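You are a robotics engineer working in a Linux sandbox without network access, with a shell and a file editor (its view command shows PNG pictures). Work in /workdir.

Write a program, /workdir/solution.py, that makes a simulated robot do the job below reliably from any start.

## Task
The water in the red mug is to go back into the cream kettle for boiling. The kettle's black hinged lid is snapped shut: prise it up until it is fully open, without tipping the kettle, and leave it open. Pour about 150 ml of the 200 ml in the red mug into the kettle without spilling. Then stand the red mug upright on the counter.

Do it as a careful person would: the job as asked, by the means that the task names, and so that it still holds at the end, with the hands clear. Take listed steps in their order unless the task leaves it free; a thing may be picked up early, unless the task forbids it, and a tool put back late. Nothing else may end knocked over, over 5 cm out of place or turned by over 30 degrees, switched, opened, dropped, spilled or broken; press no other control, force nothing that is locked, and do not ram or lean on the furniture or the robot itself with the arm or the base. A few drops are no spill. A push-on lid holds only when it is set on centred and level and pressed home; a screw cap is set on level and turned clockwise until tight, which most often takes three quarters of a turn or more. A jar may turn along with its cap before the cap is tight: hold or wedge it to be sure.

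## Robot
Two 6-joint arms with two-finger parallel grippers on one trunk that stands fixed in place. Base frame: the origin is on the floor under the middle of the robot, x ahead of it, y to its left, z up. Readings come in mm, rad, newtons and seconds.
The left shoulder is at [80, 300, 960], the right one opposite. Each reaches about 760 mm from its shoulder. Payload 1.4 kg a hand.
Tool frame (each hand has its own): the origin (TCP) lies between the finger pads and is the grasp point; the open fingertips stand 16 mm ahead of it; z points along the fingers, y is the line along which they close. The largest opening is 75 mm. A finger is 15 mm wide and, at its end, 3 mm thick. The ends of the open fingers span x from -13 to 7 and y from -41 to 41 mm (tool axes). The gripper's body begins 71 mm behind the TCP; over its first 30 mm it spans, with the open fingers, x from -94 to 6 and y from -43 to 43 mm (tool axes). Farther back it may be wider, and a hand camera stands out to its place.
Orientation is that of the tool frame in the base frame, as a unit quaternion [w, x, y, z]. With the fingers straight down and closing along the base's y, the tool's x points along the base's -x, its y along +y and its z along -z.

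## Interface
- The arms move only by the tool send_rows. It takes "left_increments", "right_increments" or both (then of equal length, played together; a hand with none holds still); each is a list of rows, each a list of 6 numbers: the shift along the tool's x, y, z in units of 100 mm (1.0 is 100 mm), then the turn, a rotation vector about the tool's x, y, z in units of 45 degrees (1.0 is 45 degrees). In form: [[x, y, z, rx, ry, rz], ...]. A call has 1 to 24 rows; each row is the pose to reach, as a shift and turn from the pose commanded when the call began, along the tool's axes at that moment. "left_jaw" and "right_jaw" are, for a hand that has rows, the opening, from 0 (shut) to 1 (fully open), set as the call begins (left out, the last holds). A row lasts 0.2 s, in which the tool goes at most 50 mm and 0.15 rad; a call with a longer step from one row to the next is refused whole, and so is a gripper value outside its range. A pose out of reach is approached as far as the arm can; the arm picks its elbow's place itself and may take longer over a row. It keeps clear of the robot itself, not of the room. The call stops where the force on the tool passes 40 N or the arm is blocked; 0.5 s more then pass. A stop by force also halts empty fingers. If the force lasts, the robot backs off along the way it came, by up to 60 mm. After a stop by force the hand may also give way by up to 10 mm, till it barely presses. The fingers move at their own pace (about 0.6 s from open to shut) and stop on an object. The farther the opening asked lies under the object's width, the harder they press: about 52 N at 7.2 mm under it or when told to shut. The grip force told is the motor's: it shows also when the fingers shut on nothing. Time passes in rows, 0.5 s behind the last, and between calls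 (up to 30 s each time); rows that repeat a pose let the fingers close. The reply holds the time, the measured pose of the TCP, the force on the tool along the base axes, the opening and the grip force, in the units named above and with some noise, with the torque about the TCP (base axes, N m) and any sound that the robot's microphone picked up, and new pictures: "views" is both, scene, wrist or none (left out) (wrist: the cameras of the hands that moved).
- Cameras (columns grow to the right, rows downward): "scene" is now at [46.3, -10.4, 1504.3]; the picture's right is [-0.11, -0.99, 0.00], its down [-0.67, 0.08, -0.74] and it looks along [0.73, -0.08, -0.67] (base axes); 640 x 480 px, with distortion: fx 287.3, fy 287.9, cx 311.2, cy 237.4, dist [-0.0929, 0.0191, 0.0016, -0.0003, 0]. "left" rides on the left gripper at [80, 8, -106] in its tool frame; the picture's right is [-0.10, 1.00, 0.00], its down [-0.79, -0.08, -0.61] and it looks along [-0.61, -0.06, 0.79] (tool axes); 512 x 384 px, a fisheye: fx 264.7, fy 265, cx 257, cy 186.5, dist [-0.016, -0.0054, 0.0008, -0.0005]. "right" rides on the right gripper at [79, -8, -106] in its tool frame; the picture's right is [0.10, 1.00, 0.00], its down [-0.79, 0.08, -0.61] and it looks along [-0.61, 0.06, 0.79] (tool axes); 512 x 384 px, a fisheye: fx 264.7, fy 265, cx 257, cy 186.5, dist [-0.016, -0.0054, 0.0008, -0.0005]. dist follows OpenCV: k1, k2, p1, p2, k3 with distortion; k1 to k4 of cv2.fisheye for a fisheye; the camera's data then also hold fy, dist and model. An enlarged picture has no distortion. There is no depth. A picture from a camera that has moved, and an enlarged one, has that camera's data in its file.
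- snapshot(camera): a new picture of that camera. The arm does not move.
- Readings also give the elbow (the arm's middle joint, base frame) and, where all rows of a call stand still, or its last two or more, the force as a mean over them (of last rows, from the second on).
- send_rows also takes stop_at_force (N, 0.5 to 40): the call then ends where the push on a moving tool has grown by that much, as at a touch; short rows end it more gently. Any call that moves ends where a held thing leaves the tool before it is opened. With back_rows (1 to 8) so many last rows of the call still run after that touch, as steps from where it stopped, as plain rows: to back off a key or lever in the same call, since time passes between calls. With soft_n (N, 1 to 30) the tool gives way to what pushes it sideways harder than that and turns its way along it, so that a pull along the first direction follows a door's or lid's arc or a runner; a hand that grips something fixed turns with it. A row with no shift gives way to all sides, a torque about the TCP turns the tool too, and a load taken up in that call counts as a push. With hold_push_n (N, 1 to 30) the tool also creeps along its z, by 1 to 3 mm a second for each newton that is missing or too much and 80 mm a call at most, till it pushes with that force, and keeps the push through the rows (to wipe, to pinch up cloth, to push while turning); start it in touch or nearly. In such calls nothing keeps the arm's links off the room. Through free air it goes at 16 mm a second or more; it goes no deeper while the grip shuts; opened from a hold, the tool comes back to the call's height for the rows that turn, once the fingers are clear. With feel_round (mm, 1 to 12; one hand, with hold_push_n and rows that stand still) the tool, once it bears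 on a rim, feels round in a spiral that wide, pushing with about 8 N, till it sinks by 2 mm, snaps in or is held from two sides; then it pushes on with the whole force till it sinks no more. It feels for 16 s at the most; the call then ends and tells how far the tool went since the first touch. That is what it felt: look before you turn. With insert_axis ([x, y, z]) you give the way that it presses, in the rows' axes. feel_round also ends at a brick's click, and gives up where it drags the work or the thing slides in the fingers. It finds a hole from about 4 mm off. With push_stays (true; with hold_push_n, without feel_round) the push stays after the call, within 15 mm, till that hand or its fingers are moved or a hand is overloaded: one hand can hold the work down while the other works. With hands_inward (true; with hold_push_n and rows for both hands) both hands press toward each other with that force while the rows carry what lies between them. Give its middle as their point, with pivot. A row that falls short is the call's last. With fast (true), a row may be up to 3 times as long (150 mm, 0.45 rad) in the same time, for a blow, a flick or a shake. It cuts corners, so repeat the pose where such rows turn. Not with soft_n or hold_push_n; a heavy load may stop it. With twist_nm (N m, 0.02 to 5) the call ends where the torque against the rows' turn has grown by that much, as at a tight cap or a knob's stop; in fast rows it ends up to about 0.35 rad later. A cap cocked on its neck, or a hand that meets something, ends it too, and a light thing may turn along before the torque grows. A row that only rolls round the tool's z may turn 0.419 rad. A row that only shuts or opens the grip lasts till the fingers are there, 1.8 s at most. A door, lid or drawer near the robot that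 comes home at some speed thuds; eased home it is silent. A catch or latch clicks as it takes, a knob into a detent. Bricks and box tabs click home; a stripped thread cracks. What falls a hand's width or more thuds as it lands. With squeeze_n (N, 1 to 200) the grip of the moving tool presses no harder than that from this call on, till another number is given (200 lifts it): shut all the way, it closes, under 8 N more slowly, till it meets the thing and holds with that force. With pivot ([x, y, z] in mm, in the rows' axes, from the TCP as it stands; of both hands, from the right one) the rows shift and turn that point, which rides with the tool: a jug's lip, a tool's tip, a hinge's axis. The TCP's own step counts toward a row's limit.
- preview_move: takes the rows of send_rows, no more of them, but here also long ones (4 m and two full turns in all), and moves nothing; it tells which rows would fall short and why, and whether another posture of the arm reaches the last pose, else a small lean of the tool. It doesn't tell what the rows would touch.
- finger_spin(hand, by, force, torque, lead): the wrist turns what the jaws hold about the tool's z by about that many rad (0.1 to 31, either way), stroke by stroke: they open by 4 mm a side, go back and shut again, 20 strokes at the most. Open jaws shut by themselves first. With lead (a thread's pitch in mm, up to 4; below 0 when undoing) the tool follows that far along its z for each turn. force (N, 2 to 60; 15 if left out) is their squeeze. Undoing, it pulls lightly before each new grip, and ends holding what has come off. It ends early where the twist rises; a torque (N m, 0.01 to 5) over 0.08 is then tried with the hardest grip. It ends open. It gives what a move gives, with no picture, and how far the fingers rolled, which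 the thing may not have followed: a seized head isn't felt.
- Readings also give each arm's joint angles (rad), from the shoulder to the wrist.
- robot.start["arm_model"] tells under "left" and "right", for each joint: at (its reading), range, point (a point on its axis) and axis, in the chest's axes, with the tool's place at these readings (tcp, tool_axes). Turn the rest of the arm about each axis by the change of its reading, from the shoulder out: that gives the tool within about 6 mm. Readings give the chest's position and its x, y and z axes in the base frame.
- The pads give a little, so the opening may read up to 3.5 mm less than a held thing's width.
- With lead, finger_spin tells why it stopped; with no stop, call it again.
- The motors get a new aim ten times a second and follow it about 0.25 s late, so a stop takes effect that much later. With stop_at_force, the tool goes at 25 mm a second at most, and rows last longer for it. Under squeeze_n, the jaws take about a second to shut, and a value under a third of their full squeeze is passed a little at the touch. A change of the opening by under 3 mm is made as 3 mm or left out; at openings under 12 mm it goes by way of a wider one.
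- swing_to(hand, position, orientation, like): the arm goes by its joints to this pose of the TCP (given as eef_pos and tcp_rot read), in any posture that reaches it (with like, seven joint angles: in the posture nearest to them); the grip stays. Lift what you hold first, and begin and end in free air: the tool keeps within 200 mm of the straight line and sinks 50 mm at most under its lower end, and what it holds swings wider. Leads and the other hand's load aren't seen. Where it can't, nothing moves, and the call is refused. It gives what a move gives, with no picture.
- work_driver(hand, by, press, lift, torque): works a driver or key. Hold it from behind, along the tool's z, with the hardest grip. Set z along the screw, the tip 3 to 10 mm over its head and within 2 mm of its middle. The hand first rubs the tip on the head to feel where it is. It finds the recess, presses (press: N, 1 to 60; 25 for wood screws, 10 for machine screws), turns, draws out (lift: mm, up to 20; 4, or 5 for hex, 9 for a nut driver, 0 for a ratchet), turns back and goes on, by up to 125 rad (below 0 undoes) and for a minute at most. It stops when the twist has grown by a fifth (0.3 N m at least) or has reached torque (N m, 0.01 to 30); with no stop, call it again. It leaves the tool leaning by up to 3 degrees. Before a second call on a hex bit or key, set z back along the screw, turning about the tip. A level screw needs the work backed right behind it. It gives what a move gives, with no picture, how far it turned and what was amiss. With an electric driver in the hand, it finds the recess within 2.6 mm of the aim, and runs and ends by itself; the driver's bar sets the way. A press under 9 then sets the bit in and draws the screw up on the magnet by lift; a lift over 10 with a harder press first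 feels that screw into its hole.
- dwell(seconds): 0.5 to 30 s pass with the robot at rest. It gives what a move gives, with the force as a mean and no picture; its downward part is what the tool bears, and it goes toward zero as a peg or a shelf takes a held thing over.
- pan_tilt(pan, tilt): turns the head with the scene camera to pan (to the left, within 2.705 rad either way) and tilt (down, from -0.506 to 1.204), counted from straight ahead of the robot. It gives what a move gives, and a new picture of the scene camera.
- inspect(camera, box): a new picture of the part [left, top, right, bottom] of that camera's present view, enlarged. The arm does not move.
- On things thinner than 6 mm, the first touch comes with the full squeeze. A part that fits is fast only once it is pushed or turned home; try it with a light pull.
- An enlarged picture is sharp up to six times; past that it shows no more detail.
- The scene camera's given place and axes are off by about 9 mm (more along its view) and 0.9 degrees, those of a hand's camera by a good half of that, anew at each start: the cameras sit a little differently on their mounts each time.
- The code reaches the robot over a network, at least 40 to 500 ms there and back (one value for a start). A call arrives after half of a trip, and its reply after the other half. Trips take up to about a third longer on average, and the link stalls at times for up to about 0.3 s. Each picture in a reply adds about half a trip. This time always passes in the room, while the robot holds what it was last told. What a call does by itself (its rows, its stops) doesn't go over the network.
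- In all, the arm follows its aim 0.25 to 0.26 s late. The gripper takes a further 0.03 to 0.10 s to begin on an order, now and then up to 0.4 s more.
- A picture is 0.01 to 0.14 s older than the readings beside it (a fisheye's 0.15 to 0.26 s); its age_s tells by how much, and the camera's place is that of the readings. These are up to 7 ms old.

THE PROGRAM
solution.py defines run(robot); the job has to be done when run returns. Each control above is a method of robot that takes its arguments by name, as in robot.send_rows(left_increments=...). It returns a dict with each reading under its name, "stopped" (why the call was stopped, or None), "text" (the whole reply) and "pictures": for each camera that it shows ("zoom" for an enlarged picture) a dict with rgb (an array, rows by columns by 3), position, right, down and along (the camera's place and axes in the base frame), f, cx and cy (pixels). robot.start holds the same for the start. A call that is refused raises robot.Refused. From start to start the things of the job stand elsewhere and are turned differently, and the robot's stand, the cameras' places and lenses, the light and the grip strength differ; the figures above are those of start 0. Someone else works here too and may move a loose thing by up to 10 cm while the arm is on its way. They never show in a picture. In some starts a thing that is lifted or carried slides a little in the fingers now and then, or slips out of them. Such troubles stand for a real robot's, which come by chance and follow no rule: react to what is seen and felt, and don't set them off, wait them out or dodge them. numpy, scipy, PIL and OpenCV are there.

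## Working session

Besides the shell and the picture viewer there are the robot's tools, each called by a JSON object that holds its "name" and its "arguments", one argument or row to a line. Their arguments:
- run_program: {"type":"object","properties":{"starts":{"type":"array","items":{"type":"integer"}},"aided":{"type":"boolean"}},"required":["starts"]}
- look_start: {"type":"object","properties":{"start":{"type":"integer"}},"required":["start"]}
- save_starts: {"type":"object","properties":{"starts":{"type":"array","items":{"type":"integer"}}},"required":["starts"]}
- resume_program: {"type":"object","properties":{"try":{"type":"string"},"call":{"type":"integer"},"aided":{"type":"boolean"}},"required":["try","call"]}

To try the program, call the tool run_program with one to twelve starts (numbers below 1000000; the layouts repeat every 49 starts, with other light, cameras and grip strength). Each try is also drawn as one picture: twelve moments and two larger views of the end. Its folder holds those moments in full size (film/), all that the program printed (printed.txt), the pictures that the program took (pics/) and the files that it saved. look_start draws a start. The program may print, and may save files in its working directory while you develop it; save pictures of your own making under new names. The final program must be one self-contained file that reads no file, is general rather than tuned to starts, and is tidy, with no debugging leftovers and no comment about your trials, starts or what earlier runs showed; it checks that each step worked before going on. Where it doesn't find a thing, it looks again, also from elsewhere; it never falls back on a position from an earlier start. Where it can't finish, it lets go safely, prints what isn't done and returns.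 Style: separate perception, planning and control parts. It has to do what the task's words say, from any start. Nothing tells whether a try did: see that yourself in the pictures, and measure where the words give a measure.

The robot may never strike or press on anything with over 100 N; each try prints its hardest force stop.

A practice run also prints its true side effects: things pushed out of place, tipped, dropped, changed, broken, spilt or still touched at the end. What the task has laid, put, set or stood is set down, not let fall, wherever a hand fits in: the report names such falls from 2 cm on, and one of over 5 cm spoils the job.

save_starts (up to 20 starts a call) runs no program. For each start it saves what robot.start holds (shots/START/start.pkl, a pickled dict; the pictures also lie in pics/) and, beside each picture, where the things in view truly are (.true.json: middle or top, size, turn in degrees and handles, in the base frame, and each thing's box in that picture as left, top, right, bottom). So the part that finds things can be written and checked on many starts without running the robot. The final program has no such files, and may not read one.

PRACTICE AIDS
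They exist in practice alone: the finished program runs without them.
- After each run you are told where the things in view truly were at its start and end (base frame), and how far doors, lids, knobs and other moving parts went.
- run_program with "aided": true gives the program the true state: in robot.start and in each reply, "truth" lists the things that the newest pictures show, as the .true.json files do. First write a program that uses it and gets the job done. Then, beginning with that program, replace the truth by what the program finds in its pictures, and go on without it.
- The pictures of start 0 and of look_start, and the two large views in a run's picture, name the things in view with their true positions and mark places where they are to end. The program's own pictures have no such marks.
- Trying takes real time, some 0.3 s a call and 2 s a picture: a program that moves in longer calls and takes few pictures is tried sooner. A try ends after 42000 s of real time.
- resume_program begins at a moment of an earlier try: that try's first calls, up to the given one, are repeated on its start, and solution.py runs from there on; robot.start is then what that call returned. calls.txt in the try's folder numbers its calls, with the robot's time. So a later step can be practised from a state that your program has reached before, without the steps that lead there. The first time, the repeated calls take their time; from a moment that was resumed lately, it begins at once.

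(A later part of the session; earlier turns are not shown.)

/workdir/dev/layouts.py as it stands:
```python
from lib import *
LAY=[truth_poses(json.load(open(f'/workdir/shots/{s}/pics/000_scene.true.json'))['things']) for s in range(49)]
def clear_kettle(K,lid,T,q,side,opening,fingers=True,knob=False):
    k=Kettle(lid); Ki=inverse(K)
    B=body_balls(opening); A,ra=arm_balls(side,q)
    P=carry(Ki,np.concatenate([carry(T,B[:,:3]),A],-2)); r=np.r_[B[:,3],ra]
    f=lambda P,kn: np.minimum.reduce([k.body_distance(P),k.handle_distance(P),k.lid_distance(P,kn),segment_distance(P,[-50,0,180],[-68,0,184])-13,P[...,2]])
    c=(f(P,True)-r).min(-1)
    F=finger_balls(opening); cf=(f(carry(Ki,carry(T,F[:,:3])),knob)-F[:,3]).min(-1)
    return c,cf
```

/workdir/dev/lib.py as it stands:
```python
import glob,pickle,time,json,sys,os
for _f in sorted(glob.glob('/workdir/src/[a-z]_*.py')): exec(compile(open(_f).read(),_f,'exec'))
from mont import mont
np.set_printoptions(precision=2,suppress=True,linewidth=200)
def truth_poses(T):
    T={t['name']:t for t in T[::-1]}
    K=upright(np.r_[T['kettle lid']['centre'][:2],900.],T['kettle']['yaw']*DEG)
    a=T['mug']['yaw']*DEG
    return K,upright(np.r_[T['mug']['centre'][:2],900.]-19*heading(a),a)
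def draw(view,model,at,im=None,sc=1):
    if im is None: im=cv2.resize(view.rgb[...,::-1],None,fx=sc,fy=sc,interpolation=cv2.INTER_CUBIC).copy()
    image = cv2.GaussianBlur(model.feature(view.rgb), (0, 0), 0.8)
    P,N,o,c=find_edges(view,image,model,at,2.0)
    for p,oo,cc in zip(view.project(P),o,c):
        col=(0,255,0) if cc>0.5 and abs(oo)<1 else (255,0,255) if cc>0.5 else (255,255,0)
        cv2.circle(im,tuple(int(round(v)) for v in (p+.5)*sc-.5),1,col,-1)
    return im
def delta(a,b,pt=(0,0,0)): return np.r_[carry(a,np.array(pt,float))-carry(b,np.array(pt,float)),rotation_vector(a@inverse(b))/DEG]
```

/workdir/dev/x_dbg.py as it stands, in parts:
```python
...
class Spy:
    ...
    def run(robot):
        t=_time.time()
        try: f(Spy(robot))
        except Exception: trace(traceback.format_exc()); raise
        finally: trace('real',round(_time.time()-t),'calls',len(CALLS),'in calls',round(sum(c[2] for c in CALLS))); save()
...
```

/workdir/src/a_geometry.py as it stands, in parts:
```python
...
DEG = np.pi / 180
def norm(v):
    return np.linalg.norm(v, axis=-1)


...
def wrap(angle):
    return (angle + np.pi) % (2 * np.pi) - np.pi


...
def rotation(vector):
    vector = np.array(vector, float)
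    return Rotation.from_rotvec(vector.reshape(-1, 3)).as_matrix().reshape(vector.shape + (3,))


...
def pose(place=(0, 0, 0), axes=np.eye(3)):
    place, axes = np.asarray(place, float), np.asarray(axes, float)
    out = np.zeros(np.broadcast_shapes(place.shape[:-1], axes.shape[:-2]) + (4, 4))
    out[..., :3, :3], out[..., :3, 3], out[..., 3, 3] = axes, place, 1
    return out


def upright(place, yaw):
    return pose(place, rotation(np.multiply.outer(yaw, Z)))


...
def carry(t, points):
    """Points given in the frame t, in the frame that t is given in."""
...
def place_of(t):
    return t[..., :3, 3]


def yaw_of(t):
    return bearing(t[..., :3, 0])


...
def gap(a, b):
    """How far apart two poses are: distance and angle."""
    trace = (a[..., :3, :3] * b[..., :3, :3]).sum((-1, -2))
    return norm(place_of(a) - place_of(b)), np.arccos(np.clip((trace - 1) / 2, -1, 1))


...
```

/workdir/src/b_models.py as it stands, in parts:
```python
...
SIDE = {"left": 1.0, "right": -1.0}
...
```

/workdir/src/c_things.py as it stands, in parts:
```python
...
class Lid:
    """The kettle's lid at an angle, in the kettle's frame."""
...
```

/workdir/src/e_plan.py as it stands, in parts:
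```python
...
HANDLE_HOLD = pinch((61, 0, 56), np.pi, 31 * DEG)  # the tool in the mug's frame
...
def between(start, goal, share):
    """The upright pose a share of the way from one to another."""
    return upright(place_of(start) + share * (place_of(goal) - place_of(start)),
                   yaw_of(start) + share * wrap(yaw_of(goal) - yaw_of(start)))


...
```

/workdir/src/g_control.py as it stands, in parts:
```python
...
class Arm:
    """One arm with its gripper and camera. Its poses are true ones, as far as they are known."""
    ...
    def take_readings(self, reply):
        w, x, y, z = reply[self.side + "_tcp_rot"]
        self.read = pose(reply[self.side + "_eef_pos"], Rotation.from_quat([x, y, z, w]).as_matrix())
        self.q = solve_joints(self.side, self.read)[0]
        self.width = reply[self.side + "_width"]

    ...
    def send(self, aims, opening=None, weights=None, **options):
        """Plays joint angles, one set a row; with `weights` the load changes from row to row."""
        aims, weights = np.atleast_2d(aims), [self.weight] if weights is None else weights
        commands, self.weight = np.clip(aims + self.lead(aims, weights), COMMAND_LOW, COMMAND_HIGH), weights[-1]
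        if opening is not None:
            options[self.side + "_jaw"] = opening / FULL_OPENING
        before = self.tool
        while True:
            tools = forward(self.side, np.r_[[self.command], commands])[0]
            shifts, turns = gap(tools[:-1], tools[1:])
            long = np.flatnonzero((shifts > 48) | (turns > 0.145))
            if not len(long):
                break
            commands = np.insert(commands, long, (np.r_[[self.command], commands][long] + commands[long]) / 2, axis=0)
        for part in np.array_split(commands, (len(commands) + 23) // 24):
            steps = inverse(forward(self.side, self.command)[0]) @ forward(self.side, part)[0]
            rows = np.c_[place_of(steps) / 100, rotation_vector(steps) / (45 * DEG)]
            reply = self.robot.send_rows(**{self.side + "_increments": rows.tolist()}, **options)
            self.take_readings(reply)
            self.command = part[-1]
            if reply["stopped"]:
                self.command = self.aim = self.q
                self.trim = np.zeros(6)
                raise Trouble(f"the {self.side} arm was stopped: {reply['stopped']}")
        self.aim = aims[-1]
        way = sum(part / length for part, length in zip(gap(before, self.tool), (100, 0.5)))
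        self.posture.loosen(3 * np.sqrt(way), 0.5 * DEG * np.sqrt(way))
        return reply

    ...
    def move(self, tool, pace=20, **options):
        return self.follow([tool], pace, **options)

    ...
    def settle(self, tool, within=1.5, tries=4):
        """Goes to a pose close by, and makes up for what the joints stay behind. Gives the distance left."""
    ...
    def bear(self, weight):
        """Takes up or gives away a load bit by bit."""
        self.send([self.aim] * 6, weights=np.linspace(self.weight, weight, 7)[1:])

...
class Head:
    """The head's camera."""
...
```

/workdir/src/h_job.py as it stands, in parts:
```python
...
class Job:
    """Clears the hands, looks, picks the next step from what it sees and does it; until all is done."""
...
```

```bash
cd /workdir; cat > dev/m1.py <<'EOF'
# kinematic mock of the whole job
from layouts import *
import traceback
rng=np.random.default_rng(0)
class W: pass
class Mock:
    class Refused(Exception): pass
    def __init__(s,start):
        st=pickle.load(open(f'shots/{start}/start.pkl','rb')); s.T={}; s.w={h:75. for h in SIDE}; s.clock=0; s.n=0; s.wet=0
        for h in SIDE:
            w,x,y,z=st[h+'_tcp_rot']; s.T[h]=pose(st[h+'_eef_pos'],Rotation.from_quat([x,y,z,w]).as_matrix())
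        s.start=s.reply()
    def reply(s):
        r=dict(stopped=None)
        for h in SIDE:
            x,y,z,w=Rotation.from_matrix(s.T[h][:3,:3]).as_quat(); r.update({h+'_eef_pos':place_of(s.T[h]),h+'_tcp_rot':[w,x,y,z],h+'_width':s.w[h]})
        return r
    def send_rows(s,**k):
        for h in SIDE:
            if h+'_increments' in k:
                rows=np.array(k[h+'_increments']); assert len(rows)<=24; s.clock+=0.2*len(rows)+0.7; s.n+=1
                if W.job.taken: s.wet+=0.2*len(rows)+0.7
                P=pose(rows[:,:3]*100,rotation(rows[:,3:]*45*DEG)); a,b=gap(np.r_[[np.eye(4)],P[:-1]],P); assert a.max()<=50 and b.max()<=0.15
                s.T[h]=s.T[h]@P[-1]
                if h+'_jaw' in k: s.w[h]=k[h+'_jaw']*75
        return s.reply()
Arm.lead=lambda s,q,w: 0*q+0*np.reshape(w,(-1,1))
Arm.view=lambda s: s.send([s.aim]*2)
Arm.sight=lambda s,v,m,e,sp,least=0: e
def grip(s,a,b): s.send([s.aim]*6,(a+b)/2)
Arm.grip=grip
Arm.holding=lambda s,v,h: pose((-2.5,0,2.5))@HANDLE_HOLD@pose(axes=rotation(-W.droop*DEG*Y))
def set_down(s,tool): s.settle(pose(25*Z)@tool,3); s.move(tool,5); s.bear(0.); s.move(tool,5); return gap(s.tool,tool)[0]
Arm.set_down=set_down
class Wide: eye=np.array([46.,-10,1504])
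def turn(s,*a): s.wide=Wide
Head.turn=turn
def noisy(T,k=1): return upright(place_of(T)+k*np.r_[W.bias+rng.normal(size=2)*2,0],yaw_of(T)+k*rng.normal()*1*DEG)
Head.find_kettle=lambda s:(noisy(W.K),W.lid)
Head.find_mug=lambda s:(noisy(W.M),200.)
Head.sees_moved=lambda s,*a:False
Head.read_water=lambda s,m:50.
def lid_angle(*a): return 0.3
_slide=Job.slide
def slide(s,arm,name,goal):
    old=getattr(s.room,name); _slide(s,arm,name,goal); k='K' if name=='kettle' else 'M'; T=getattr(W,k)
    got=between(old,goal,rng.uniform(0.88,1.0)); setattr(W,k,upright(place_of(T)+place_of(got)-place_of(old),yaw_of(T)+yaw_of(got)-yaw_of(old))); W.log.append(f'{k}{arm.side[0]}{wrap(yaw_of(goal)-yaw_of(old))/DEG:+.0f}')
Job.slide=slide
_ol=Job.open_lid
def ol(s,p): _ol(s,p); W.lid=Lid.FULLY_OPEN; W.log.append('lid')
Job.open_lid=ol
_tip=Job.tip
def tip(s,a,p,*x): _tip(s,a,p,*x); W.log.append(f'tip{a.side[0]}{(np.array(p)/[DEG,DEG,1,1]).round().astype(int)}')
Job.tip=tip
_sw=Job.show_water
def sw(s,a):
    r=_sw(s,a)
    if r is None: W.log.append('NOSHOW')
    return r
Job.show_water=sw
import builtins
def print(*a): W.log.append(' '.join(map(str,a)))
seed=int(os.environ.get('SEED',0))
for st in map(int,sys.argv[1:]):
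    rng=np.random.default_rng(st+100*seed); W.K,W.M=LAY[st]; W.lid=0.; W.log=[]; W.bias=rng.normal(size=2)*9; W.droop=rng.uniform(6,14); t=time.time(); r=Mock(st); W.job=Job(r)
    try: W.job.run(); res='ok'
    except Trouble as e: res=f'GIVE UP {e}'
    except Exception: res=traceback.format_exc()
    K0=LAY[st][0]
    builtins.print(st,res,' '.join(W.log),f'| K {norm(carry(W.K,28*X)-carry(K0,28*X)):.0f} {gap(W.K,K0)[1]/DEG:.0f} | {r.clock:.0f}s wet {r.wet:.0f} n {r.n} cpu {time.time()-t:.0f}',flush=True)
EOF
cat > dev/mall.sh <<'EOF'
#!/bin/bash
cd /workdir; export OMP_NUM_THREADS=1 OPENBLAS_NUM_THREADS=1
dev/r m1 $(seq 0 2 48) > out/m1a.txt 2>&1 & dev/r m1 $(seq 1 2 48) > out/m1b.txt 2>&1; wait; cat out/m1a.txt out/m1b.txt | sort -n | cut -c1-330
EOF
chmod +x dev/mall.sh; dev/r m1 17 0 && dev/mall.sh
```

```text
17 Traceback (most recent call last):
  File "/workdir/dev/m1.py", line 66, in <module>
    try: W.job.run(); res='ok'
         ~~~~~~~~~^^
  File "/workdir/src/h_job.py", line 43, in run
    step()
    ~~~~^^
  File "/workdir/dev/m1.py", line 50, in ol
    def ol(s,p): _ol(s,p); W.lid=Lid.FULLY_OPEN; W.log.append('lid')
                 ~~~^^^^^
  File "/workdir/src/h_job.py", line 203, in open_lid
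    if lid_angle(arm.view(), kettle, spread_of(8, 0.06, 0.08), np.arange(0, 31, 6) * DEG) < 10 * DEG:
       ~~~~~~~~~^^^^^^^^^^^^^^^^^^^^^^^^^^^^^^^^^^^^^^^^^^^^^^^^^^^^^^^^^^^^^^^^^^^^^^^^^
  File "/workdir/src/d_percept.py", line 215, in lid_angle
    return max(angles, key=lambda angle: fit(view, Kettle(angle), kettle, spread).support())
  File "/workdir/src/d_percept.py", line 215, in <lambda>
    return max(angles, key=lambda angle: fit(view, Kettle(angle), kettle, spread).support())
                                         ~~~^^^^^^^^^^^^^^^^^^^^^^^^^^^^^^^^^^^^^
  File "/workdir/src/d_percept.py", line 109, in fit
    image = cv2.GaussianBlur(model.feature(view.rgb), (0, 0), 0.8)
                                           ^^^^^^^^
AttributeError: 'dict' object has no attribute 'rgb'
  | K 0 0 | 36s wet 0 n 17 cpu 1
0 Traceback (most recent call last):
  File "/workdir/dev/m1.py", line 66, in <module>
    try: W.job.run(); res='ok'
         ~~~~~~~~~^^
  File "/workdir/src/h_job.py", line 43, in run
    step()
    ~~~~^^
  File "/workdir/dev/m1.py", line 50, in ol
    def ol(s,p): _ol(s,p); W.lid=Lid.FULLY_OPEN; W.log.append('lid')
                 ~~~^^^^^
  File "/workdir/src/h_job.py", line 203, in open_lid
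    if lid_angle(arm.view(), kettle, spread_of(8, 0.06, 0.08), np.arange(0, 31, 6) * DEG) < 10 * DEG:
       ~~~~~~~~~^^^^^^^^^^^^^^^^^^^^^^^^^^^^^^^^^^^^^^^^^^^^^^^^^^^^^^^^^^^^^^^^^^^^^^^^^
  File "/workdir/src/d_percept.py", line 215, in lid_angle
    return max(angles, key=lambda angle: fit(view, Kettle(angle), kettle, spread).support())
  File "/workdir/src/d_percept.py", line 215, in <lambda>
    return max(angles, key=lambda angle: fit(view, Kettle(angle), kettle, spread).support())
                                         ~~~^^^^^^^^^^^^^^^^^^^^^^^^^^^^^^^^^^^^^
  File "/workdir/src/d_percept.py", line 109, in fit
    image = cv2.GaussianBlur(model.feature(view.rgb), (0, 0), 0.8)
                                           ^^^^^^^^
AttributeError: 'dict' object has no attribute 'rgb'
 Kl-60 | K 28 60 | 66s wet 0 n 31 cpu 2
                                           ^^^^^^^^
                                           ^^^^^^^^
                                           ^^^^^^^^
                                           ^^^^^^^^
                                           ^^^^^^^^
                                           ^^^^^^^^
                                           ^^^^^^^^
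                                           ^^^^^^^^
                                           ^^^^^^^^
                                           ^^^^^^^^
                                           ^^^^^^^^
                                           ^^^^^^^^
                                           ^^^^^^^^
                                           ^^^^^^^^
                                           ^^^^^^^^
                                           ^^^^^^^^
                                           ^^^^^^^^
                                           ^^^^^^^^
                                           ^^^^^^^^
                                           ^^^^^^^^
                                           ^^^^^^^^
                                           ^^^^^^^^
                                           ^^^^^^^^
                                           ^^^^^^^^
                                           ^^^^^^^^
                                           ^^^^^^^^
                                           ^^^^^^^^
                                           ^^^^^^^^
                                           ^^^^^^^^
                                           ^^^^^^^^
                                           ^^^^^^^^
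                                           ^^^^^^^^
                                           ^^^^^^^^
                                           ^^^^^^^^
                                           ^^^^^^^^
                                           ^^^^^^^^
                                           ^^^^^^^^
                                           ^^^^^^^^
                                           ^^^^^^^^
                                           ^^^^^^^^
                                           ^^^^^^^^
                                           ^^^^^^^^
                                           ^^^^^^^^
                                           ^^^^^^^^
                                           ^^^^^^^^
                                           ^^^^^^^^
                                           ^^^^^^^^
                                           ^^^^^^^^
                                           ^^^^^^^^
                                         ~~~^^^^^^^^^^^^^^^^^^^^^^^^^^^^^^^^^^^^^
                                         ~~~^^^^^^^^^^^^^^^^^^^^^^^^^^^^^^^^^^^^^
                                         ~~~^^^^^^^^^^^^^^^^^^^^^^^^^^^^^^^^^^^^^
                                         ~~~^^^^^^^^^^^^^^^^^^^^^^^^^^^^^^^^^^^^^
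                                         ~~~^^^^^^^^^^^^^^^^^^^^^^^^^^^^^^^^^^^^^
                                         ~~~^^^^^^^^^^^^^^^^^^^^^^^^^^^^^^^^^^^^^
                                         ~~~^^^^^^^^^^^^^^^^^^^^^^^^^^^^^^^^^^^^^
                                         ~~~^^^^^^^^^^^^^^^^^^^^^^^^^^^^^^^^^^^^^
                                         ~~~^^^^^^^^^^^^^^^^^^^^^^^^^^^^^^^^^^^^^
                                         ~~~^^^^^^^^^^^^^^^^^^^^^^^^^^^^^^^^^^^^^
                                         ~~~^^^^^^^^^^^^^^^^^^^^^^^^^^^^^^^^^^^^^
                                         ~~~^^^^^^^^^^^^^^^^^^^^^^^^^^^^^^^^^^^^^
                                         ~~~^^^^^^^^^^^^^^^^^^^^^^^^^^^^^^^^^^^^^
                                         ~~~^^^^^^^^^^^^^^^^^^^^^^^^^^^^^^^^^^^^^
                                         ~~~^^^^^^^^^^^^^^^^^^^^^^^^^^^^^^^^^^^^^
                                         ~~~^^^^^^^^^^^^^^^^^^^^^^^^^^^^^^^^^^^^^
                                         ~~~^^^^^^^^^^^^^^^^^^^^^^^^^^^^^^^^^^^^^
                                         ~~~^^^^^^^^^^^^^^^^^^^^^^^^^^^^^^^^^^^^^
                                         ~~~^^^^^^^^^^^^^^^^^^^^^^^^^^^^^^^^^^^^^
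                                         ~~~^^^^^^^^^^^^^^^^^^^^^^^^^^^^^^^^^^^^^
                                         ~~~^^^^^^^^^^^^^^^^^^^^^^^^^^^^^^^^^^^^^
                                         ~~~^^^^^^^^^^^^^^^^^^^^^^^^^^^^^^^^^^^^^
                                         ~~~^^^^^^^^^^^^^^^^^^^^^^^^^^^^^^^^^^^^^
                                         ~~~^^^^^^^^^^^^^^^^^^^^^^^^^^^^^^^^^^^^^
                                         ~~~^^^^^^^^^^^^^^^^^^^^^^^^^^^^^^^^^^^^^
                                         ~~~^^^^^^^^^^^^^^^^^^^^^^^^^^^^^^^^^^^^^
                                         ~~~^^^^^^^^^^^^^^^^^^^^^^^^^^^^^^^^^^^^^
                                         ~~~^^^^^^^^^^^^^^^^^^^^^^^^^^^^^^^^^^^^^
                                         ~~~^^^^^^^^^^^^^^^^^^^^^^^^^^^^^^^^^^^^^
                                         ~~~^^^^^^^^^^^^^^^^^^^^^^^^^^^^^^^^^^^^^
                                         ~~~^^^^^^^^^^^^^^^^^^^^^^^^^^^^^^^^^^^^^
                                         ~~~^^^^^^^^^^^^^^^^^^^^^^^^^^^^^^^^^^^^^
                                         ~~~^^^^^^^^^^^^^^^^^^^^^^^^^^^^^^^^^^^^^
                                         ~~~^^^^^^^^^^^^^^^^^^^^^^^^^^^^^^^^^^^^^
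                                         ~~~^^^^^^^^^^^^^^^^^^^^^^^^^^^^^^^^^^^^^
                                         ~~~^^^^^^^^^^^^^^^^^^^^^^^^^^^^^^^^^^^^^
                                         ~~~^^^^^^^^^^^^^^^^^^^^^^^^^^^^^^^^^^^^^
                                         ~~~^^^^^^^^^^^^^^^^^^^^^^^^^^^^^^^^^^^^^
                                         ~~~^^^^^^^^^^^^^^^^^^^^^^^^^^^^^^^^^^^^^
                                         ~~~^^^^^^^^^^^^^^^^^^^^^^^^^^^^^^^^^^^^^
                                         ~~~^^^^^^^^^^^^^^^^^^^^^^^^^^^^^^^^^^^^^
                                         ~~~^^^^^^^^^^^^^^^^^^^^^^^^^^^^^^^^^^^^^
                                         ~~~^^^^^^^^^^^^^^^^^^^^^^^^^^^^^^^^^^^^^
                                         ~~~^^^^^^^^^^^^^^^^^^^^^^^^^^^^^^^^^^^^^
                                         ~~~^^^^^^^^^^^^^^^^^^^^^^^^^^^^^^^^^^^^^
                                         ~~~^^^^^^^^^^^^^^^^^^^^^^^^^^^^^^^^^^^^^
                                         ~~~^^^^^^^^^^^^^^^^^^^^^^^^^^^^^^^^^^^^^
                                         ~~~^^^^^^^^^^^^^^^^^^^^^^^^^^^^^^^^^^^^^
                                         ~~~^^^^^^^^^^^^^^^^^^^^^^^^^^^^^^^^^^^^^
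                 ~~~^^^^^
                 ~~~^^^^^
                 ~~~^^^^^
                 ~~~^^^^^
                 ~~~^^^^^
                 ~~~^^^^^
                 ~~~^^^^^
                 ~~~^^^^^
                 ~~~^^^^^
                 ~~~^^^^^
                 ~~~^^^^^
                 ~~~^^^^^
                 ~~~^^^^^
                 ~~~^^^^^
                 ~~~^^^^^
                 ~~~^^^^^
                 ~~~^^^^^
                 ~~~^^^^^
                 ~~~^^^^^
                 ~~~^^^^^
                 ~~~^^^^^
                 ~~~^^^^^
                 ~~~^^^^^
                 ~~~^^^^^
                 ~~~^^^^^
                 ~~~^^^^^
                 ~~~^^^^^
                 ~~~^^^^^
                 ~~~^^^^^
                 ~~~^^^^^
                 ~~~^^^^^
                 ~~~^^^^^
                 ~~~^^^^^
                 ~~~^^^^^
                 ~~~^^^^^
                 ~~~^^^^^
                 ~~~^^^^^
                 ~~~^^^^^
                 ~~~^^^^^
                 ~~~^^^^^
                 ~~~^^^^^
                 ~~~^^^^^
                 ~~~^^^^^
                 ~~~^^^^^
                 ~~~^^^^^
                 ~~~^^^^^
                 ~~~^^^^^
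                 ~~~^^^^^
                 ~~~^^^^^
         ~~~~~~~~~^^
         ~~~~~~~~~^^
         ~~~~~~~~~^^
         ~~~~~~~~~^^
         ~~~~~~~~~^^
         ~~~~~~~~~^^
         ~~~~~~~~~^^
         ~~~~~~~~~^^
         ~~~~~~~~~^^
         ~~~~~~~~~^^
         ~~~~~~~~~^^
         ~~~~~~~~~^^
         ~~~~~~~~~^^
         ~~~~~~~~~^^
         ~~~~~~~~~^^
         ~~~~~~~~~^^
         ~~~~~~~~~^^
         ~~~~~~~~~^^
         ~~~~~~~~~^^
         ~~~~~~~~~^^
         ~~~~~~~~~^^
         ~~~~~~~~~^^
         ~~~~~~~~~^^
         ~~~~~~~~~^^
         ~~~~~~~~~^^
         ~~~~~~~~~^^
         ~~~~~~~~~^^
         ~~~~~~~~~^^
         ~~~~~~~~~^^
         ~~~~~~~~~^^
         ~~~~~~~~~^^
         ~~~~~~~~~^^
         ~~~~~~~~~^^
         ~~~~~~~~~^^
         ~~~~~~~~~^^
         ~~~~~~~~~^^
         ~~~~~~~~~^^
         ~~~~~~~~~^^
         ~~~~~~~~~^^
         ~~~~~~~~~^^
         ~~~~~~~~~^^
         ~~~~~~~~~^^
         ~~~~~~~~~^^
         ~~~~~~~~~^^
         ~~~~~~~~~^^
         ~~~~~~~~~^^
         ~~~~~~~~~^^
         ~~~~~~~~~^^
         ~~~~~~~~~^^
       ~~~~~~~~~^^^^^^^^^^^^^^^^^^^^^^^^^^^^^^^^^^^^^^^^^^^^^^^^^^^^^^^^^^^^^^^^^^^^^^^^^
       ~~~~~~~~~^^^^^^^^^^^^^^^^^^^^^^^^^^^^^^^^^^^^^^^^^^^^^^^^^^^^^^^^^^^^^^^^^^^^^^^^^
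       ~~~~~~~~~^^^^^^^^^^^^^^^^^^^^^^^^^^^^^^^^^^^^^^^^^^^^^^^^^^^^^^^^^^^^^^^^^^^^^^^^^
       ~~~~~~~~~^^^^^^^^^^^^^^^^^^^^^^^^^^^^^^^^^^^^^^^^^^^^^^^^^^^^^^^^^^^^^^^^^^^^^^^^^
       ~~~~~~~~~^^^^^^^^^^^^^^^^^^^^^^^^^^^^^^^^^^^^^^^^^^^^^^^^^^^^^^^^^^^^^^^^^^^^^^^^^
       ~~~~~~~~~^^^^^^^^^^^^^^^^^^^^^^^^^^^^^^^^^^^^^^^^^^^^^^^^^^^^^^^^^^^^^^^^^^^^^^^^^
       ~~~~~~~~~^^^^^^^^^^^^^^^^^^^^^^^^^^^^^^^^^^^^^^^^^^^^^^^^^^^^^^^^^^^^^^^^^^^^^^^^^
       ~~~~~~~~~^^^^^^^^^^^^^^^^^^^^^^^^^^^^^^^^^^^^^^^^^^^^^^^^^^^^^^^^^^^^^^^^^^^^^^^^^
       ~~~~~~~~~^^^^^^^^^^^^^^^^^^^^^^^^^^^^^^^^^^^^^^^^^^^^^^^^^^^^^^^^^^^^^^^^^^^^^^^^^
       ~~~~~~~~~^^^^^^^^^^^^^^^^^^^^^^^^^^^^^^^^^^^^^^^^^^^^^^^^^^^^^^^^^^^^^^^^^^^^^^^^^
       ~~~~~~~~~^^^^^^^^^^^^^^^^^^^^^^^^^^^^^^^^^^^^^^^^^^^^^^^^^^^^^^^^^^^^^^^^^^^^^^^^^
       ~~~~~~~~~^^^^^^^^^^^^^^^^^^^^^^^^^^^^^^^^^^^^^^^^^^^^^^^^^^^^^^^^^^^^^^^^^^^^^^^^^
       ~~~~~~~~~^^^^^^^^^^^^^^^^^^^^^^^^^^^^^^^^^^^^^^^^^^^^^^^^^^^^^^^^^^^^^^^^^^^^^^^^^
       ~~~~~~~~~^^^^^^^^^^^^^^^^^^^^^^^^^^^^^^^^^^^^^^^^^^^^^^^^^^^^^^^^^^^^^^^^^^^^^^^^^
       ~~~~~~~~~^^^^^^^^^^^^^^^^^^^^^^^^^^^^^^^^^^^^^^^^^^^^^^^^^^^^^^^^^^^^^^^^^^^^^^^^^
       ~~~~~~~~~^^^^^^^^^^^^^^^^^^^^^^^^^^^^^^^^^^^^^^^^^^^^^^^^^^^^^^^^^^^^^^^^^^^^^^^^^
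       ~~~~~~~~~^^^^^^^^^^^^^^^^^^^^^^^^^^^^^^^^^^^^^^^^^^^^^^^^^^^^^^^^^^^^^^^^^^^^^^^^^
       ~~~~~~~~~^^^^^^^^^^^^^^^^^^^^^^^^^^^^^^^^^^^^^^^^^^^^^^^^^^^^^^^^^^^^^^^^^^^^^^^^^
       ~~~~~~~~~^^^^^^^^^^^^^^^^^^^^^^^^^^^^^^^^^^^^^^^^^^^^^^^^^^^^^^^^^^^^^^^^^^^^^^^^^
       ~~~~~~~~~^^^^^^^^^^^^^^^^^^^^^^^^^^^^^^^^^^^^^^^^^^^^^^^^^^^^^^^^^^^^^^^^^^^^^^^^^
       ~~~~~~~~~^^^^^^^^^^^^^^^^^^^^^^^^^^^^^^^^^^^^^^^^^^^^^^^^^^^^^^^^^^^^^^^^^^^^^^^^^
       ~~~~~~~~~^^^^^^^^^^^^^^^^^^^^^^^^^^^^^^^^^^^^^^^^^^^^^^^^^^^^^^^^^^^^^^^^^^^^^^^^^
       ~~~~~~~~~^^^^^^^^^^^^^^^^^^^^^^^^^^^^^^^^^^^^^^^^^^^^^^^^^^^^^^^^^^^^^^^^^^^^^^^^^
       ~~~~~~~~~^^^^^^^^^^^^^^^^^^^^^^^^^^^^^^^^^^^^^^^^^^^^^^^^^^^^^^^^^^^^^^^^^^^^^^^^^
       ~~~~~~~~~^^^^^^^^^^^^^^^^^^^^^^^^^^^^^^^^^^^^^^^^^^^^^^^^^^^^^^^^^^^^^^^^^^^^^^^^^
       ~~~~~~~~~^^^^^^^^^^^^^^^^^^^^^^^^^^^^^^^^^^^^^^^^^^^^^^^^^^^^^^^^^^^^^^^^^^^^^^^^^
       ~~~~~~~~~^^^^^^^^^^^^^^^^^^^^^^^^^^^^^^^^^^^^^^^^^^^^^^^^^^^^^^^^^^^^^^^^^^^^^^^^^
       ~~~~~~~~~^^^^^^^^^^^^^^^^^^^^^^^^^^^^^^^^^^^^^^^^^^^^^^^^^^^^^^^^^^^^^^^^^^^^^^^^^
       ~~~~~~~~~^^^^^^^^^^^^^^^^^^^^^^^^^^^^^^^^^^^^^^^^^^^^^^^^^^^^^^^^^^^^^^^^^^^^^^^^^
       ~~~~~~~~~^^^^^^^^^^^^^^^^^^^^^^^^^^^^^^^^^^^^^^^^^^^^^^^^^^^^^^^^^^^^^^^^^^^^^^^^^
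       ~~~~~~~~~^^^^^^^^^^^^^^^^^^^^^^^^^^^^^^^^^^^^^^^^^^^^^^^^^^^^^^^^^^^^^^^^^^^^^^^^^
       ~~~~~~~~~^^^^^^^^^^^^^^^^^^^^^^^^^^^^^^^^^^^^^^^^^^^^^^^^^^^^^^^^^^^^^^^^^^^^^^^^^
       ~~~~~~~~~^^^^^^^^^^^^^^^^^^^^^^^^^^^^^^^^^^^^^^^^^^^^^^^^^^^^^^^^^^^^^^^^^^^^^^^^^
       ~~~~~~~~~^^^^^^^^^^^^^^^^^^^^^^^^^^^^^^^^^^^^^^^^^^^^^^^^^^^^^^^^^^^^^^^^^^^^^^^^^
       ~~~~~~~~~^^^^^^^^^^^^^^^^^^^^^^^^^^^^^^^^^^^^^^^^^^^^^^^^^^^^^^^^^^^^^^^^^^^^^^^^^
       ~~~~~~~~~^^^^^^^^^^^^^^^^^^^^^^^^^^^^^^^^^^^^^^^^^^^^^^^^^^^^^^^^^^^^^^^^^^^^^^^^^
       ~~~~~~~~~^^^^^^^^^^^^^^^^^^^^^^^^^^^^^^^^^^^^^^^^^^^^^^^^^^^^^^^^^^^^^^^^^^^^^^^^^
       ~~~~~~~~~^^^^^^^^^^^^^^^^^^^^^^^^^^^^^^^^^^^^^^^^^^^^^^^^^^^^^^^^^^^^^^^^^^^^^^^^^
       ~~~~~~~~~^^^^^^^^^^^^^^^^^^^^^^^^^^^^^^^^^^^^^^^^^^^^^^^^^^^^^^^^^^^^^^^^^^^^^^^^^
       ~~~~~~~~~^^^^^^^^^^^^^^^^^^^^^^^^^^^^^^^^^^^^^^^^^^^^^^^^^^^^^^^^^^^^^^^^^^^^^^^^^
       ~~~~~~~~~^^^^^^^^^^^^^^^^^^^^^^^^^^^^^^^^^^^^^^^^^^^^^^^^^^^^^^^^^^^^^^^^^^^^^^^^^
< truncated lines 284-865 >
...e "/workdir/src/d_percept.py", line 215, in <lambda>
  File "/workdir/src/d_percept.py", line 215, in <lambda>
  File "/workdir/src/d_percept.py", line 215, in <lambda>
  File "/workdir/src/d_percept.py", line 215, in <lambda>
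  File "/workdir/src/d_percept.py", line 215, in <lambda>
  File "/workdir/src/d_percept.py", line 215, in <lambda>
  File "/workdir/src/d_percept.py", line 215, in <lambda>
  File "/workdir/src/d_percept.py", line 215, in <lambda>
  File "/workdir/src/d_percept.py", line 215, in <lambda>
  File "/workdir/src/d_percept.py", line 215, in <lambda>
  File "/workdir/src/d_percept.py", line 215, in <lambda>
  File "/workdir/src/d_percept.py", line 215, in <lambda>
  File "/workdir/src/d_percept.py", line 215, in <lambda>
  File "/workdir/src/d_percept.py", line 215, in <lambda>
  File "/workdir/src/d_percept.py", line 215, in <lambda>
  File "/workdir/src/d_percept.py", line 215, in lid_angle
  File "/workdir/src/d_percept.py", line 215, in lid_angle
  File "/workdir/src/d_percept.py", line 215, in lid_angle
  File "/workdir/src/d_percept.py", line 215, in lid_angle
  File "/workdir/src/d_percept.py", line 215, in lid_angle
  File "/workdir/src/d_percept.py", line 215, in lid_angle
  File "/workdir/src/d_percept.py", line 215, in lid_angle
  File "/workdir/src/d_percept.py", line 215, in lid_angle
  File "/workdir/src/d_percept.py", line 215, in lid_angle
  File "/workdir/src/d_percept.py", line 215, in lid_angle
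  File "/workdir/src/d_percept.py", line 215, in lid_angle
  File "/workdir/src/d_percept.py", line 215, in lid_angle
  File "/workdir/src/d_percept.py", line 215, in lid_angle
  File "/workdir/src/d_percept.py", line 215, in lid_angle
  File "/workdir/src/d_percept.py", line 215, in lid_angle
  File "/workdir/src/d_percept.py", line 215, in lid_angle
  File "/workdir/src/d_percept.py", line 215, in lid_angle
  File "/workdir/src/d_percept.py", line 215, in lid_angle
  File "/workdir/src/d_percept.py", line 215, in lid_angle
  File "/workdir/src/d_percept.py", line 215, in lid_angle
  File "/workdir/src/d_percept.py", line 215, in lid_angle
  File "/workdir/src/d_percept.py", line 215, in lid_angle
  File "/workdir/src/d_percept.py", line 215, in lid_angle
  File "/workdir/src/d_percept.py", line 215, in lid_angle
  File "/workdir/src/d_percept.py", line 215, in lid_angle
  File "/workdir/src/d_percept.py", line 215, in lid_angle
  File "/workdir/src/d_percept.py", line 215, in lid_angle
  File "/workdir/src/d_percept.py", line 215, in lid_angle
  File "/workdir/src/d_percept.py", line 215, in lid_angle
  File "/workdir/src/d_percept.py", line 215, in lid_angle
  File "/workdir/src/d_percept.py", line 215, in lid_angle
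  File "/workdir/src/d_percept.py", line 215, in lid_angle
  File "/workdir/src/d_percept.py", line 215, in lid_angle
  File "/workdir/src/d_percept.py", line 215, in lid_angle
  File "/workdir/src/d_percept.py", line 215, in lid_angle
  File "/workdir/src/d_percept.py", line 215, in lid_angle
  File "/workdir/src/d_percept.py", line 215, in lid_angle
  File "/workdir/src/d_percept.py", line 215, in lid_angle
  File "/workdir/src/d_percept.py", line 215, in lid_angle
  File "/workdir/src/d_percept.py", line 215, in lid_angle
  File "/workdir/src/d_percept.py", line 215, in lid_angle
  File "/workdir/src/d_percept.py", line 215, in lid_angle
  File "/workdir/src/d_percept.py", line 215, in lid_angle
  File "/workdir/src/d_percept.py", line 215, in lid_angle
  File "/workdir/src/d_percept.py", line 215, in lid_angle
  File "/workdir/src/d_percept.py", line 215, in lid_angle
  File "/workdir/src/d_percept.py", line 215, in lid_angle
  File "/workdir/src/d_percept.py", line 215, in lid_angle
  File "/workdir/src/d_percept.py", line 215, in lid_angle
  File "/workdir/src/h_job.py", line 203, in open_lid
  File "/workdir/src/h_job.py", line 203, in open_lid
  File "/workdir/src/h_job.py", line 203, in open_lid
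  File "/workdir/src/h_job.py", line 203, in open_lid
  File "/workdir/src/h_job.py", line 203, in open_lid
  File "/workdir/src/h_job.py", line 203, in open_lid
  File "/workdir/src/h_job.py", line 203, in open_lid
  File "/workdir/src/h_job.py", line 203, in open_lid
  File "/workdir/src/h_job.py", line 203, in open_lid
  File "/workdir/src/h_job.py", line 203, in open_lid
  File "/workdir/src/h_job.py", line 203, in open_lid
  File "/workdir/src/h_job.py", line 203, in open_lid
  File "/workdir/src/h_job.py", line 203, in open_lid
  File "/workdir/src/h_job.py", line 203, in open_lid
  File "/workdir/src/h_job.py", line 203, in open_lid
  File "/workdir/src/h_job.py", line 203, in open_lid
  File "/workdir/src/h_job.py", line 203, in open_lid
  File "/workdir/src/h_job.py", line 203, in open_lid
  File "/workdir/src/h_job.py", line 203, in open_lid
  File "/workdir/src/h_job.py", line 203, in open_lid
  File "/workdir/src/h_job.py", line 203, in open_lid
  File "/workdir/src/h_job.py", line 203, in open_lid
  File "/workdir/src/h_job.py", line 203, in open_lid
  File "/workdir/src/h_job.py", line 203, in open_lid
  File "/workdir/src/h_job.py", line 203, in open_lid
  File "/workdir/src/h_job.py", line 203, in open_lid
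  File "/workdir/src/h_job.py", line 203, in open_lid
  File "/workdir/src/h_job.py", line 203, in open_lid
  File "/workdir/src/h_job.py", line 203, in open_lid
  File "/workdir/src/h_job.py", line 203, in open_lid
  File "/workdir/src/h_job.py", line 203, in open_lid
  File "/workdir/src/h_job.py", line 203, in open_lid
  File "/workdir/src/h_job.py", line 203, in open_lid
  File "/workdir/src/h_job.py", line 203, in open_lid
  File "/workdir/src/h_job.py", line 203, in open_lid
  File "/workdir/src/h_job.py", line 203, in open_lid
  File "/workdir/src/h_job.py", line 203, in open_lid
  File "/workdir/src/h_job.py", line 203, in open_lid
  File "/workdir/src/h_job.py", line 203, in open_lid
  File "/workdir/src/h_job.py", line 203, in open_lid
  File "/workdir/src/h_job.py", line 203, in open_lid
  File "/workdir/src/h_job.py", line 203, in open_lid
  File "/workdir/src/h_job.py", line 203, in open_lid
  File "/workdir/src/h_job.py", line 203, in open_lid
  File "/workdir/src/h_job.py", line 203, in open_lid
  File "/workdir/src/h_job.py", line 203, in open_lid
  File "/workdir/src/h_job.py", line 203, in open_lid
  File "/workdir/src/h_job.py", line 203, in open_lid
  File "/workdir/src/h_job.py", line 203, in open_lid
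  File "/workdir/src/h_job.py", line 43, in run
  File "/workdir/src/h_job.py", line 43, in run
  File "/workdir/src/h_job.py", line 43, in run
  File "/workdir/src/h_job.py", line 43, in run
  File "/workdir/src/h_job.py", line 43, in run
  File "/workdir/src/h_job.py", line 43, in run
  File "/workdir/src/h_job.py", line 43, in run
  File "/workdir/src/h_job.py", line 43, in run
  File "/workdir/src/h_job.py", line 43, in run
  File "/workdir/src/h_job.py", line 43, in run
  File "/workdir/src/h_job.py", line 43, in run
  File "/workdir/src/h_job.py", line 43, in run
  File "/workdir/src/h_job.py", line 43, in run
  File "/workdir/src/h_job.py", line 43, in run
  File "/workdir/src/h_job.py", line 43, in run
  File "/workdir/src/h_job.py", line 43, in run
  File "/workdir/src/h_job.py", line 43, in run
  File "/workdir/src/h_job.py", line 43, in run
  File "/workdir/src/h_job.py", line 43, in run
  File "/workdir/src/h_job.py", line 43, in run
  File "/workdir/src/h_job.py", line 43, in run
  File "/workdir/src/h_job.py", line 43, in run
  File "/workdir/src/h_job.py", line 43, in run
  File "/workdir/src/h_job.py", line 43, in run
  File "/workdir/src/h_job.py", line 43, in run
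  File "/workdir/src/h_job.py", line 43, in run
  File "/workdir/src/h_job.py", line 43, in run
  File "/workdir/src/h_job.py", line 43, in run
  File "/workdir/src/h_job.py", line 43, in run
  File "/workdir/src/h_job.py", line 43, in run
  File "/workdir/src/h_job.py", line 43, in run
  File "/workdir/src/h_job.py", line 43, in run
  File "/workdir/src/h_job.py", line 43, in run
  File "/workdir/src/h_job.py", line 43, in run
  File "/workdir/src/h_job.py", line 43, in run
  File "/workdir/src/h_job.py", line 43, in run
  File "/workdir/src/h_job.py", line 43, in run
  File "/workdir/src/h_job.py", line 43, in run
  File "/workdir/src/h_job.py", line 43, in run
  File "/workdir/src/h_job.py", line 43, in run
  File "/workdir/src/h_job.py", line 43, in run
  File "/workdir/src/h_job.py", line 43, in run
  File "/workdir/src/h_job.py", line 43, in run
  File "/workdir/src/h_job.py", line 43, in run
  File "/workdir/src/h_job.py", line 43, in run
  File "/workdir/src/h_job.py", line 43, in run
  File "/workdir/src/h_job.py", line 43, in run
  File "/workdir/src/h_job.py", line 43, in run
  File "/workdir/src/h_job.py", line 43, in run
  | K 0 0 | 30s wet 0 n 15 cpu 1
  | K 0 0 | 32s wet 0 n 15 cpu 1
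  | K 0 0 | 32s wet 0 n 15 cpu 1
  | K 0 0 | 32s wet 0 n 15 cpu 1
  | K 0 0 | 32s wet 0 n 15 cpu 1
  | K 0 0 | 33s wet 0 n 17 cpu 0
  | K 0 0 | 33s wet 0 n 17 cpu 1
  | K 0 0 | 33s wet 0 n 17 cpu 1
  | K 0 0 | 33s wet 0 n 17 cpu 1
  | K 0 0 | 33s wet 0 n 17 cpu 1
  | K 0 0 | 33s wet 0 n 17 cpu 1
  | K 0 0 | 33s wet 0 n 17 cpu 1
  | K 0 0 | 34s wet 0 n 16 cpu 1
  | K 0 0 | 34s wet 0 n 17 cpu 0
  | K 0 0 | 34s wet 0 n 17 cpu 0
  | K 0 0 | 34s wet 0 n 17 cpu 0
  | K 0 0 | 34s wet 0 n 17 cpu 1
  | K 0 0 | 34s wet 0 n 17 cpu 1
  | K 0 0 | 35s wet 0 n 17 cpu 0
  | K 0 0 | 35s wet 0 n 17 cpu 0
  | K 0 0 | 35s wet 0 n 17 cpu 0
  | K 0 0 | 35s wet 0 n 17 cpu 0
  | K 0 0 | 35s wet 0 n 17 cpu 0
  | K 0 0 | 35s wet 0 n 17 cpu 1
  | K 0 0 | 35s wet 0 n 17 cpu 1
  | K 0 0 | 35s wet 0 n 17 cpu 1
  | K 0 0 | 36s wet 0 n 17 cpu 1
  | K 0 0 | 36s wet 0 n 17 cpu 1
  | K 0 0 | 36s wet 0 n 17 cpu 1
  | K 0 0 | 36s wet 0 n 17 cpu 1
  | K 0 0 | 36s wet 0 n 17 cpu 1
 Kl+0 | K 23 0 | 65s wet 0 n 32 cpu 2
 Kl+0 | K 24 0 | 63s wet 0 n 32 cpu 2
 Kl+40 | K 17 36 | 68s wet 0 n 31 cpu 2
 Kl+50 | K 22 46 | 68s wet 0 n 34 cpu 2
 Kl+63 Kl+30 | K 39 88 | 105s wet 0 n 50 cpu 10
 Kl+90 | K 38 84 | 75s wet 0 n 34 cpu 2
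 Kl-20 | K 15 19 | 65s wet 0 n 32 cpu 2
 Kl-20 | K 9 19 | 64s wet 0 n 32 cpu 2
 Kl-30 Kl+0 | K 11 28 | 95s wet 0 n 47 cpu 3
 Kl-30 | K 14 28 | 64s wet 0 n 32 cpu 2
 Kl-30 | K 14 29 | 65s wet 0 n 32 cpu 2
 Kl-50 Kl+0 | K 12 47 | 96s wet 0 n 48 cpu 3
 Kl-60 | K 28 60 | 66s wet 0 n 31 cpu 2
 Kl-70 | K 32 69 | 70s wet 0 n 33 cpu 2
 Kr+30 | K 14 28 | 69s wet 0 n 34 cpu 2
 Kr+60 | K 26 54 | 66s wet 0 n 31 cpu 2
 Kr+60 | K 27 57 | 71s wet 0 n 34 cpu 1
 Kr+70 | K 29 63 | 72s wet 0 n 34 cpu 2
0 Traceback (most recent call last):
AttributeError: 'dict' object has no attribute 'rgb'
AttributeError: 'dict' object has no attribute 'rgb'
AttributeError: 'dict' object has no attribute 'rgb'
AttributeError: 'dict' object has no attribute 'rgb'
AttributeError: 'dict' object has no attribute 'rgb'
AttributeError: 'dict' object has no attribute 'rgb'
AttributeError: 'dict' object has no attribute 'rgb'
AttributeError: 'dict' object has no attribute 'rgb'
AttributeError: 'dict' object has no attribute 'rgb'
AttributeError: 'dict' object has no attribute 'rgb'
AttributeError: 'dict' object has no attribute 'rgb'
AttributeError: 'dict' object has no attribute 'rgb'
AttributeError: 'dict' object has no attribute 'rgb'
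AttributeError: 'dict' object has no attribute 'rgb'
AttributeError: 'dict' object has no attribute 'rgb'
AttributeError: 'dict' object has no attribute 'rgb'
AttributeError: 'dict' object has no attribute 'rgb'
AttributeError: 'dict' object has no attribute 'rgb'
AttributeError: 'dict' object has no attribute 'rgb'
AttributeError: 'dict' object has no attribute 'rgb'
AttributeError: 'dict' object has no attribute 'rgb'
AttributeError: 'dict' object has no attribute 'rgb'
AttributeError: 'dict' object has no attribute 'rgb'
AttributeError: 'dict' object has no attribute 'rgb'
AttributeError: 'dict' object has no attribute 'rgb'
AttributeError: 'dict' object has no attribute 'rgb'
AttributeError: 'dict' object has no attribute 'rgb'
AttributeError: 'dict' object has no attribute 'rgb'
AttributeError: 'dict' object has no attribute 'rgb'
AttributeError: 'dict' object has no attribute 'rgb'
AttributeError: 'dict' object has no attribute 'rgb'
AttributeError: 'dict' object has no attribute 'rgb'
AttributeError: 'dict' object has no attribute 'rgb'
AttributeError: 'dict' object has no attribute 'rgb'
AttributeError: 'dict' object has no attribute 'rgb'
AttributeError: 'dict' object has no attribute 'rgb'
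AttributeError: 'dict' object has no attribute 'rgb'
AttributeError: 'dict' object has no attribute 'rgb'
AttributeError: 'dict' object has no attribute 'rgb'
AttributeError: 'dict' object has no attribute 'rgb'
AttributeError: 'dict' object has no attribute 'rgb'
AttributeError: 'dict' object has no attribute 'rgb'
AttributeError: 'dict' object has no attribute 'rgb'
AttributeError: 'dict' object has no attribute 'rgb'
AttributeError: 'dict' object has no attribute 'rgb'
AttributeError: 'dict' object has no attribute 'rgb'
AttributeError: 'dict' object has no attribute 'rgb'
AttributeError: 'dict' object has no attribute 'rgb'
AttributeError: 'dict' object has no attribute 'rgb'
1 Traceback (most recent call last):
2 Traceback (most recent call last):
3 Traceback (most recent call last):
4 Traceback (most recent call last):
5 Traceback (most recent call last):
6 Traceback (most recent call last):
7 Traceback (most recent call last):
8 Traceback (most recent call last):
9 Traceback (most recent call last):
10 Traceback (most recent call last):
11 Traceback (most recent call last):
12 Traceback (most recent call last):
13 Traceback (most recent call last):
14 Traceback (most recent call last):
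15 Traceback (most recent call last):
16 Traceback (most recent call last):
17 Traceback (most recent call last):
18 Traceback (most recent call last):
19 Traceback (most recent call last):
20 Traceback (most recent call last):
21 Traceback (most recent call last):
22 Traceback (most recent call last):
23 Traceback (most recent call last):
24 Traceback (most recent call last):
25 Traceback (most recent call last):
26 Traceback (most recent call last):
27 Traceback (most recent call last):
28 Traceback (most recent call last):
29 Traceback (most recent call last):
30 Traceback (most recent call last):
31 Traceback (most recent call last):
32 Traceback (most recent call last):
33 Traceback (most recent call last):
34 Traceback (most recent call last):
35 Traceback (most recent call last):
36 Traceback (most recent call last):
37 Traceback (most recent call last):
38 Traceback (most recent call last):
39 Traceback (most recent call last):
40 Traceback (most recent call last):
41 Traceback (most recent call last):
42 Traceback (most recent call last):
43 Traceback (most recent call last):
44 Traceback (most recent call last):
45 Traceback (most recent call last):
46 Traceback (most recent call last):
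47 Traceback (most recent call last):
48 Traceback (most recent call last):
```

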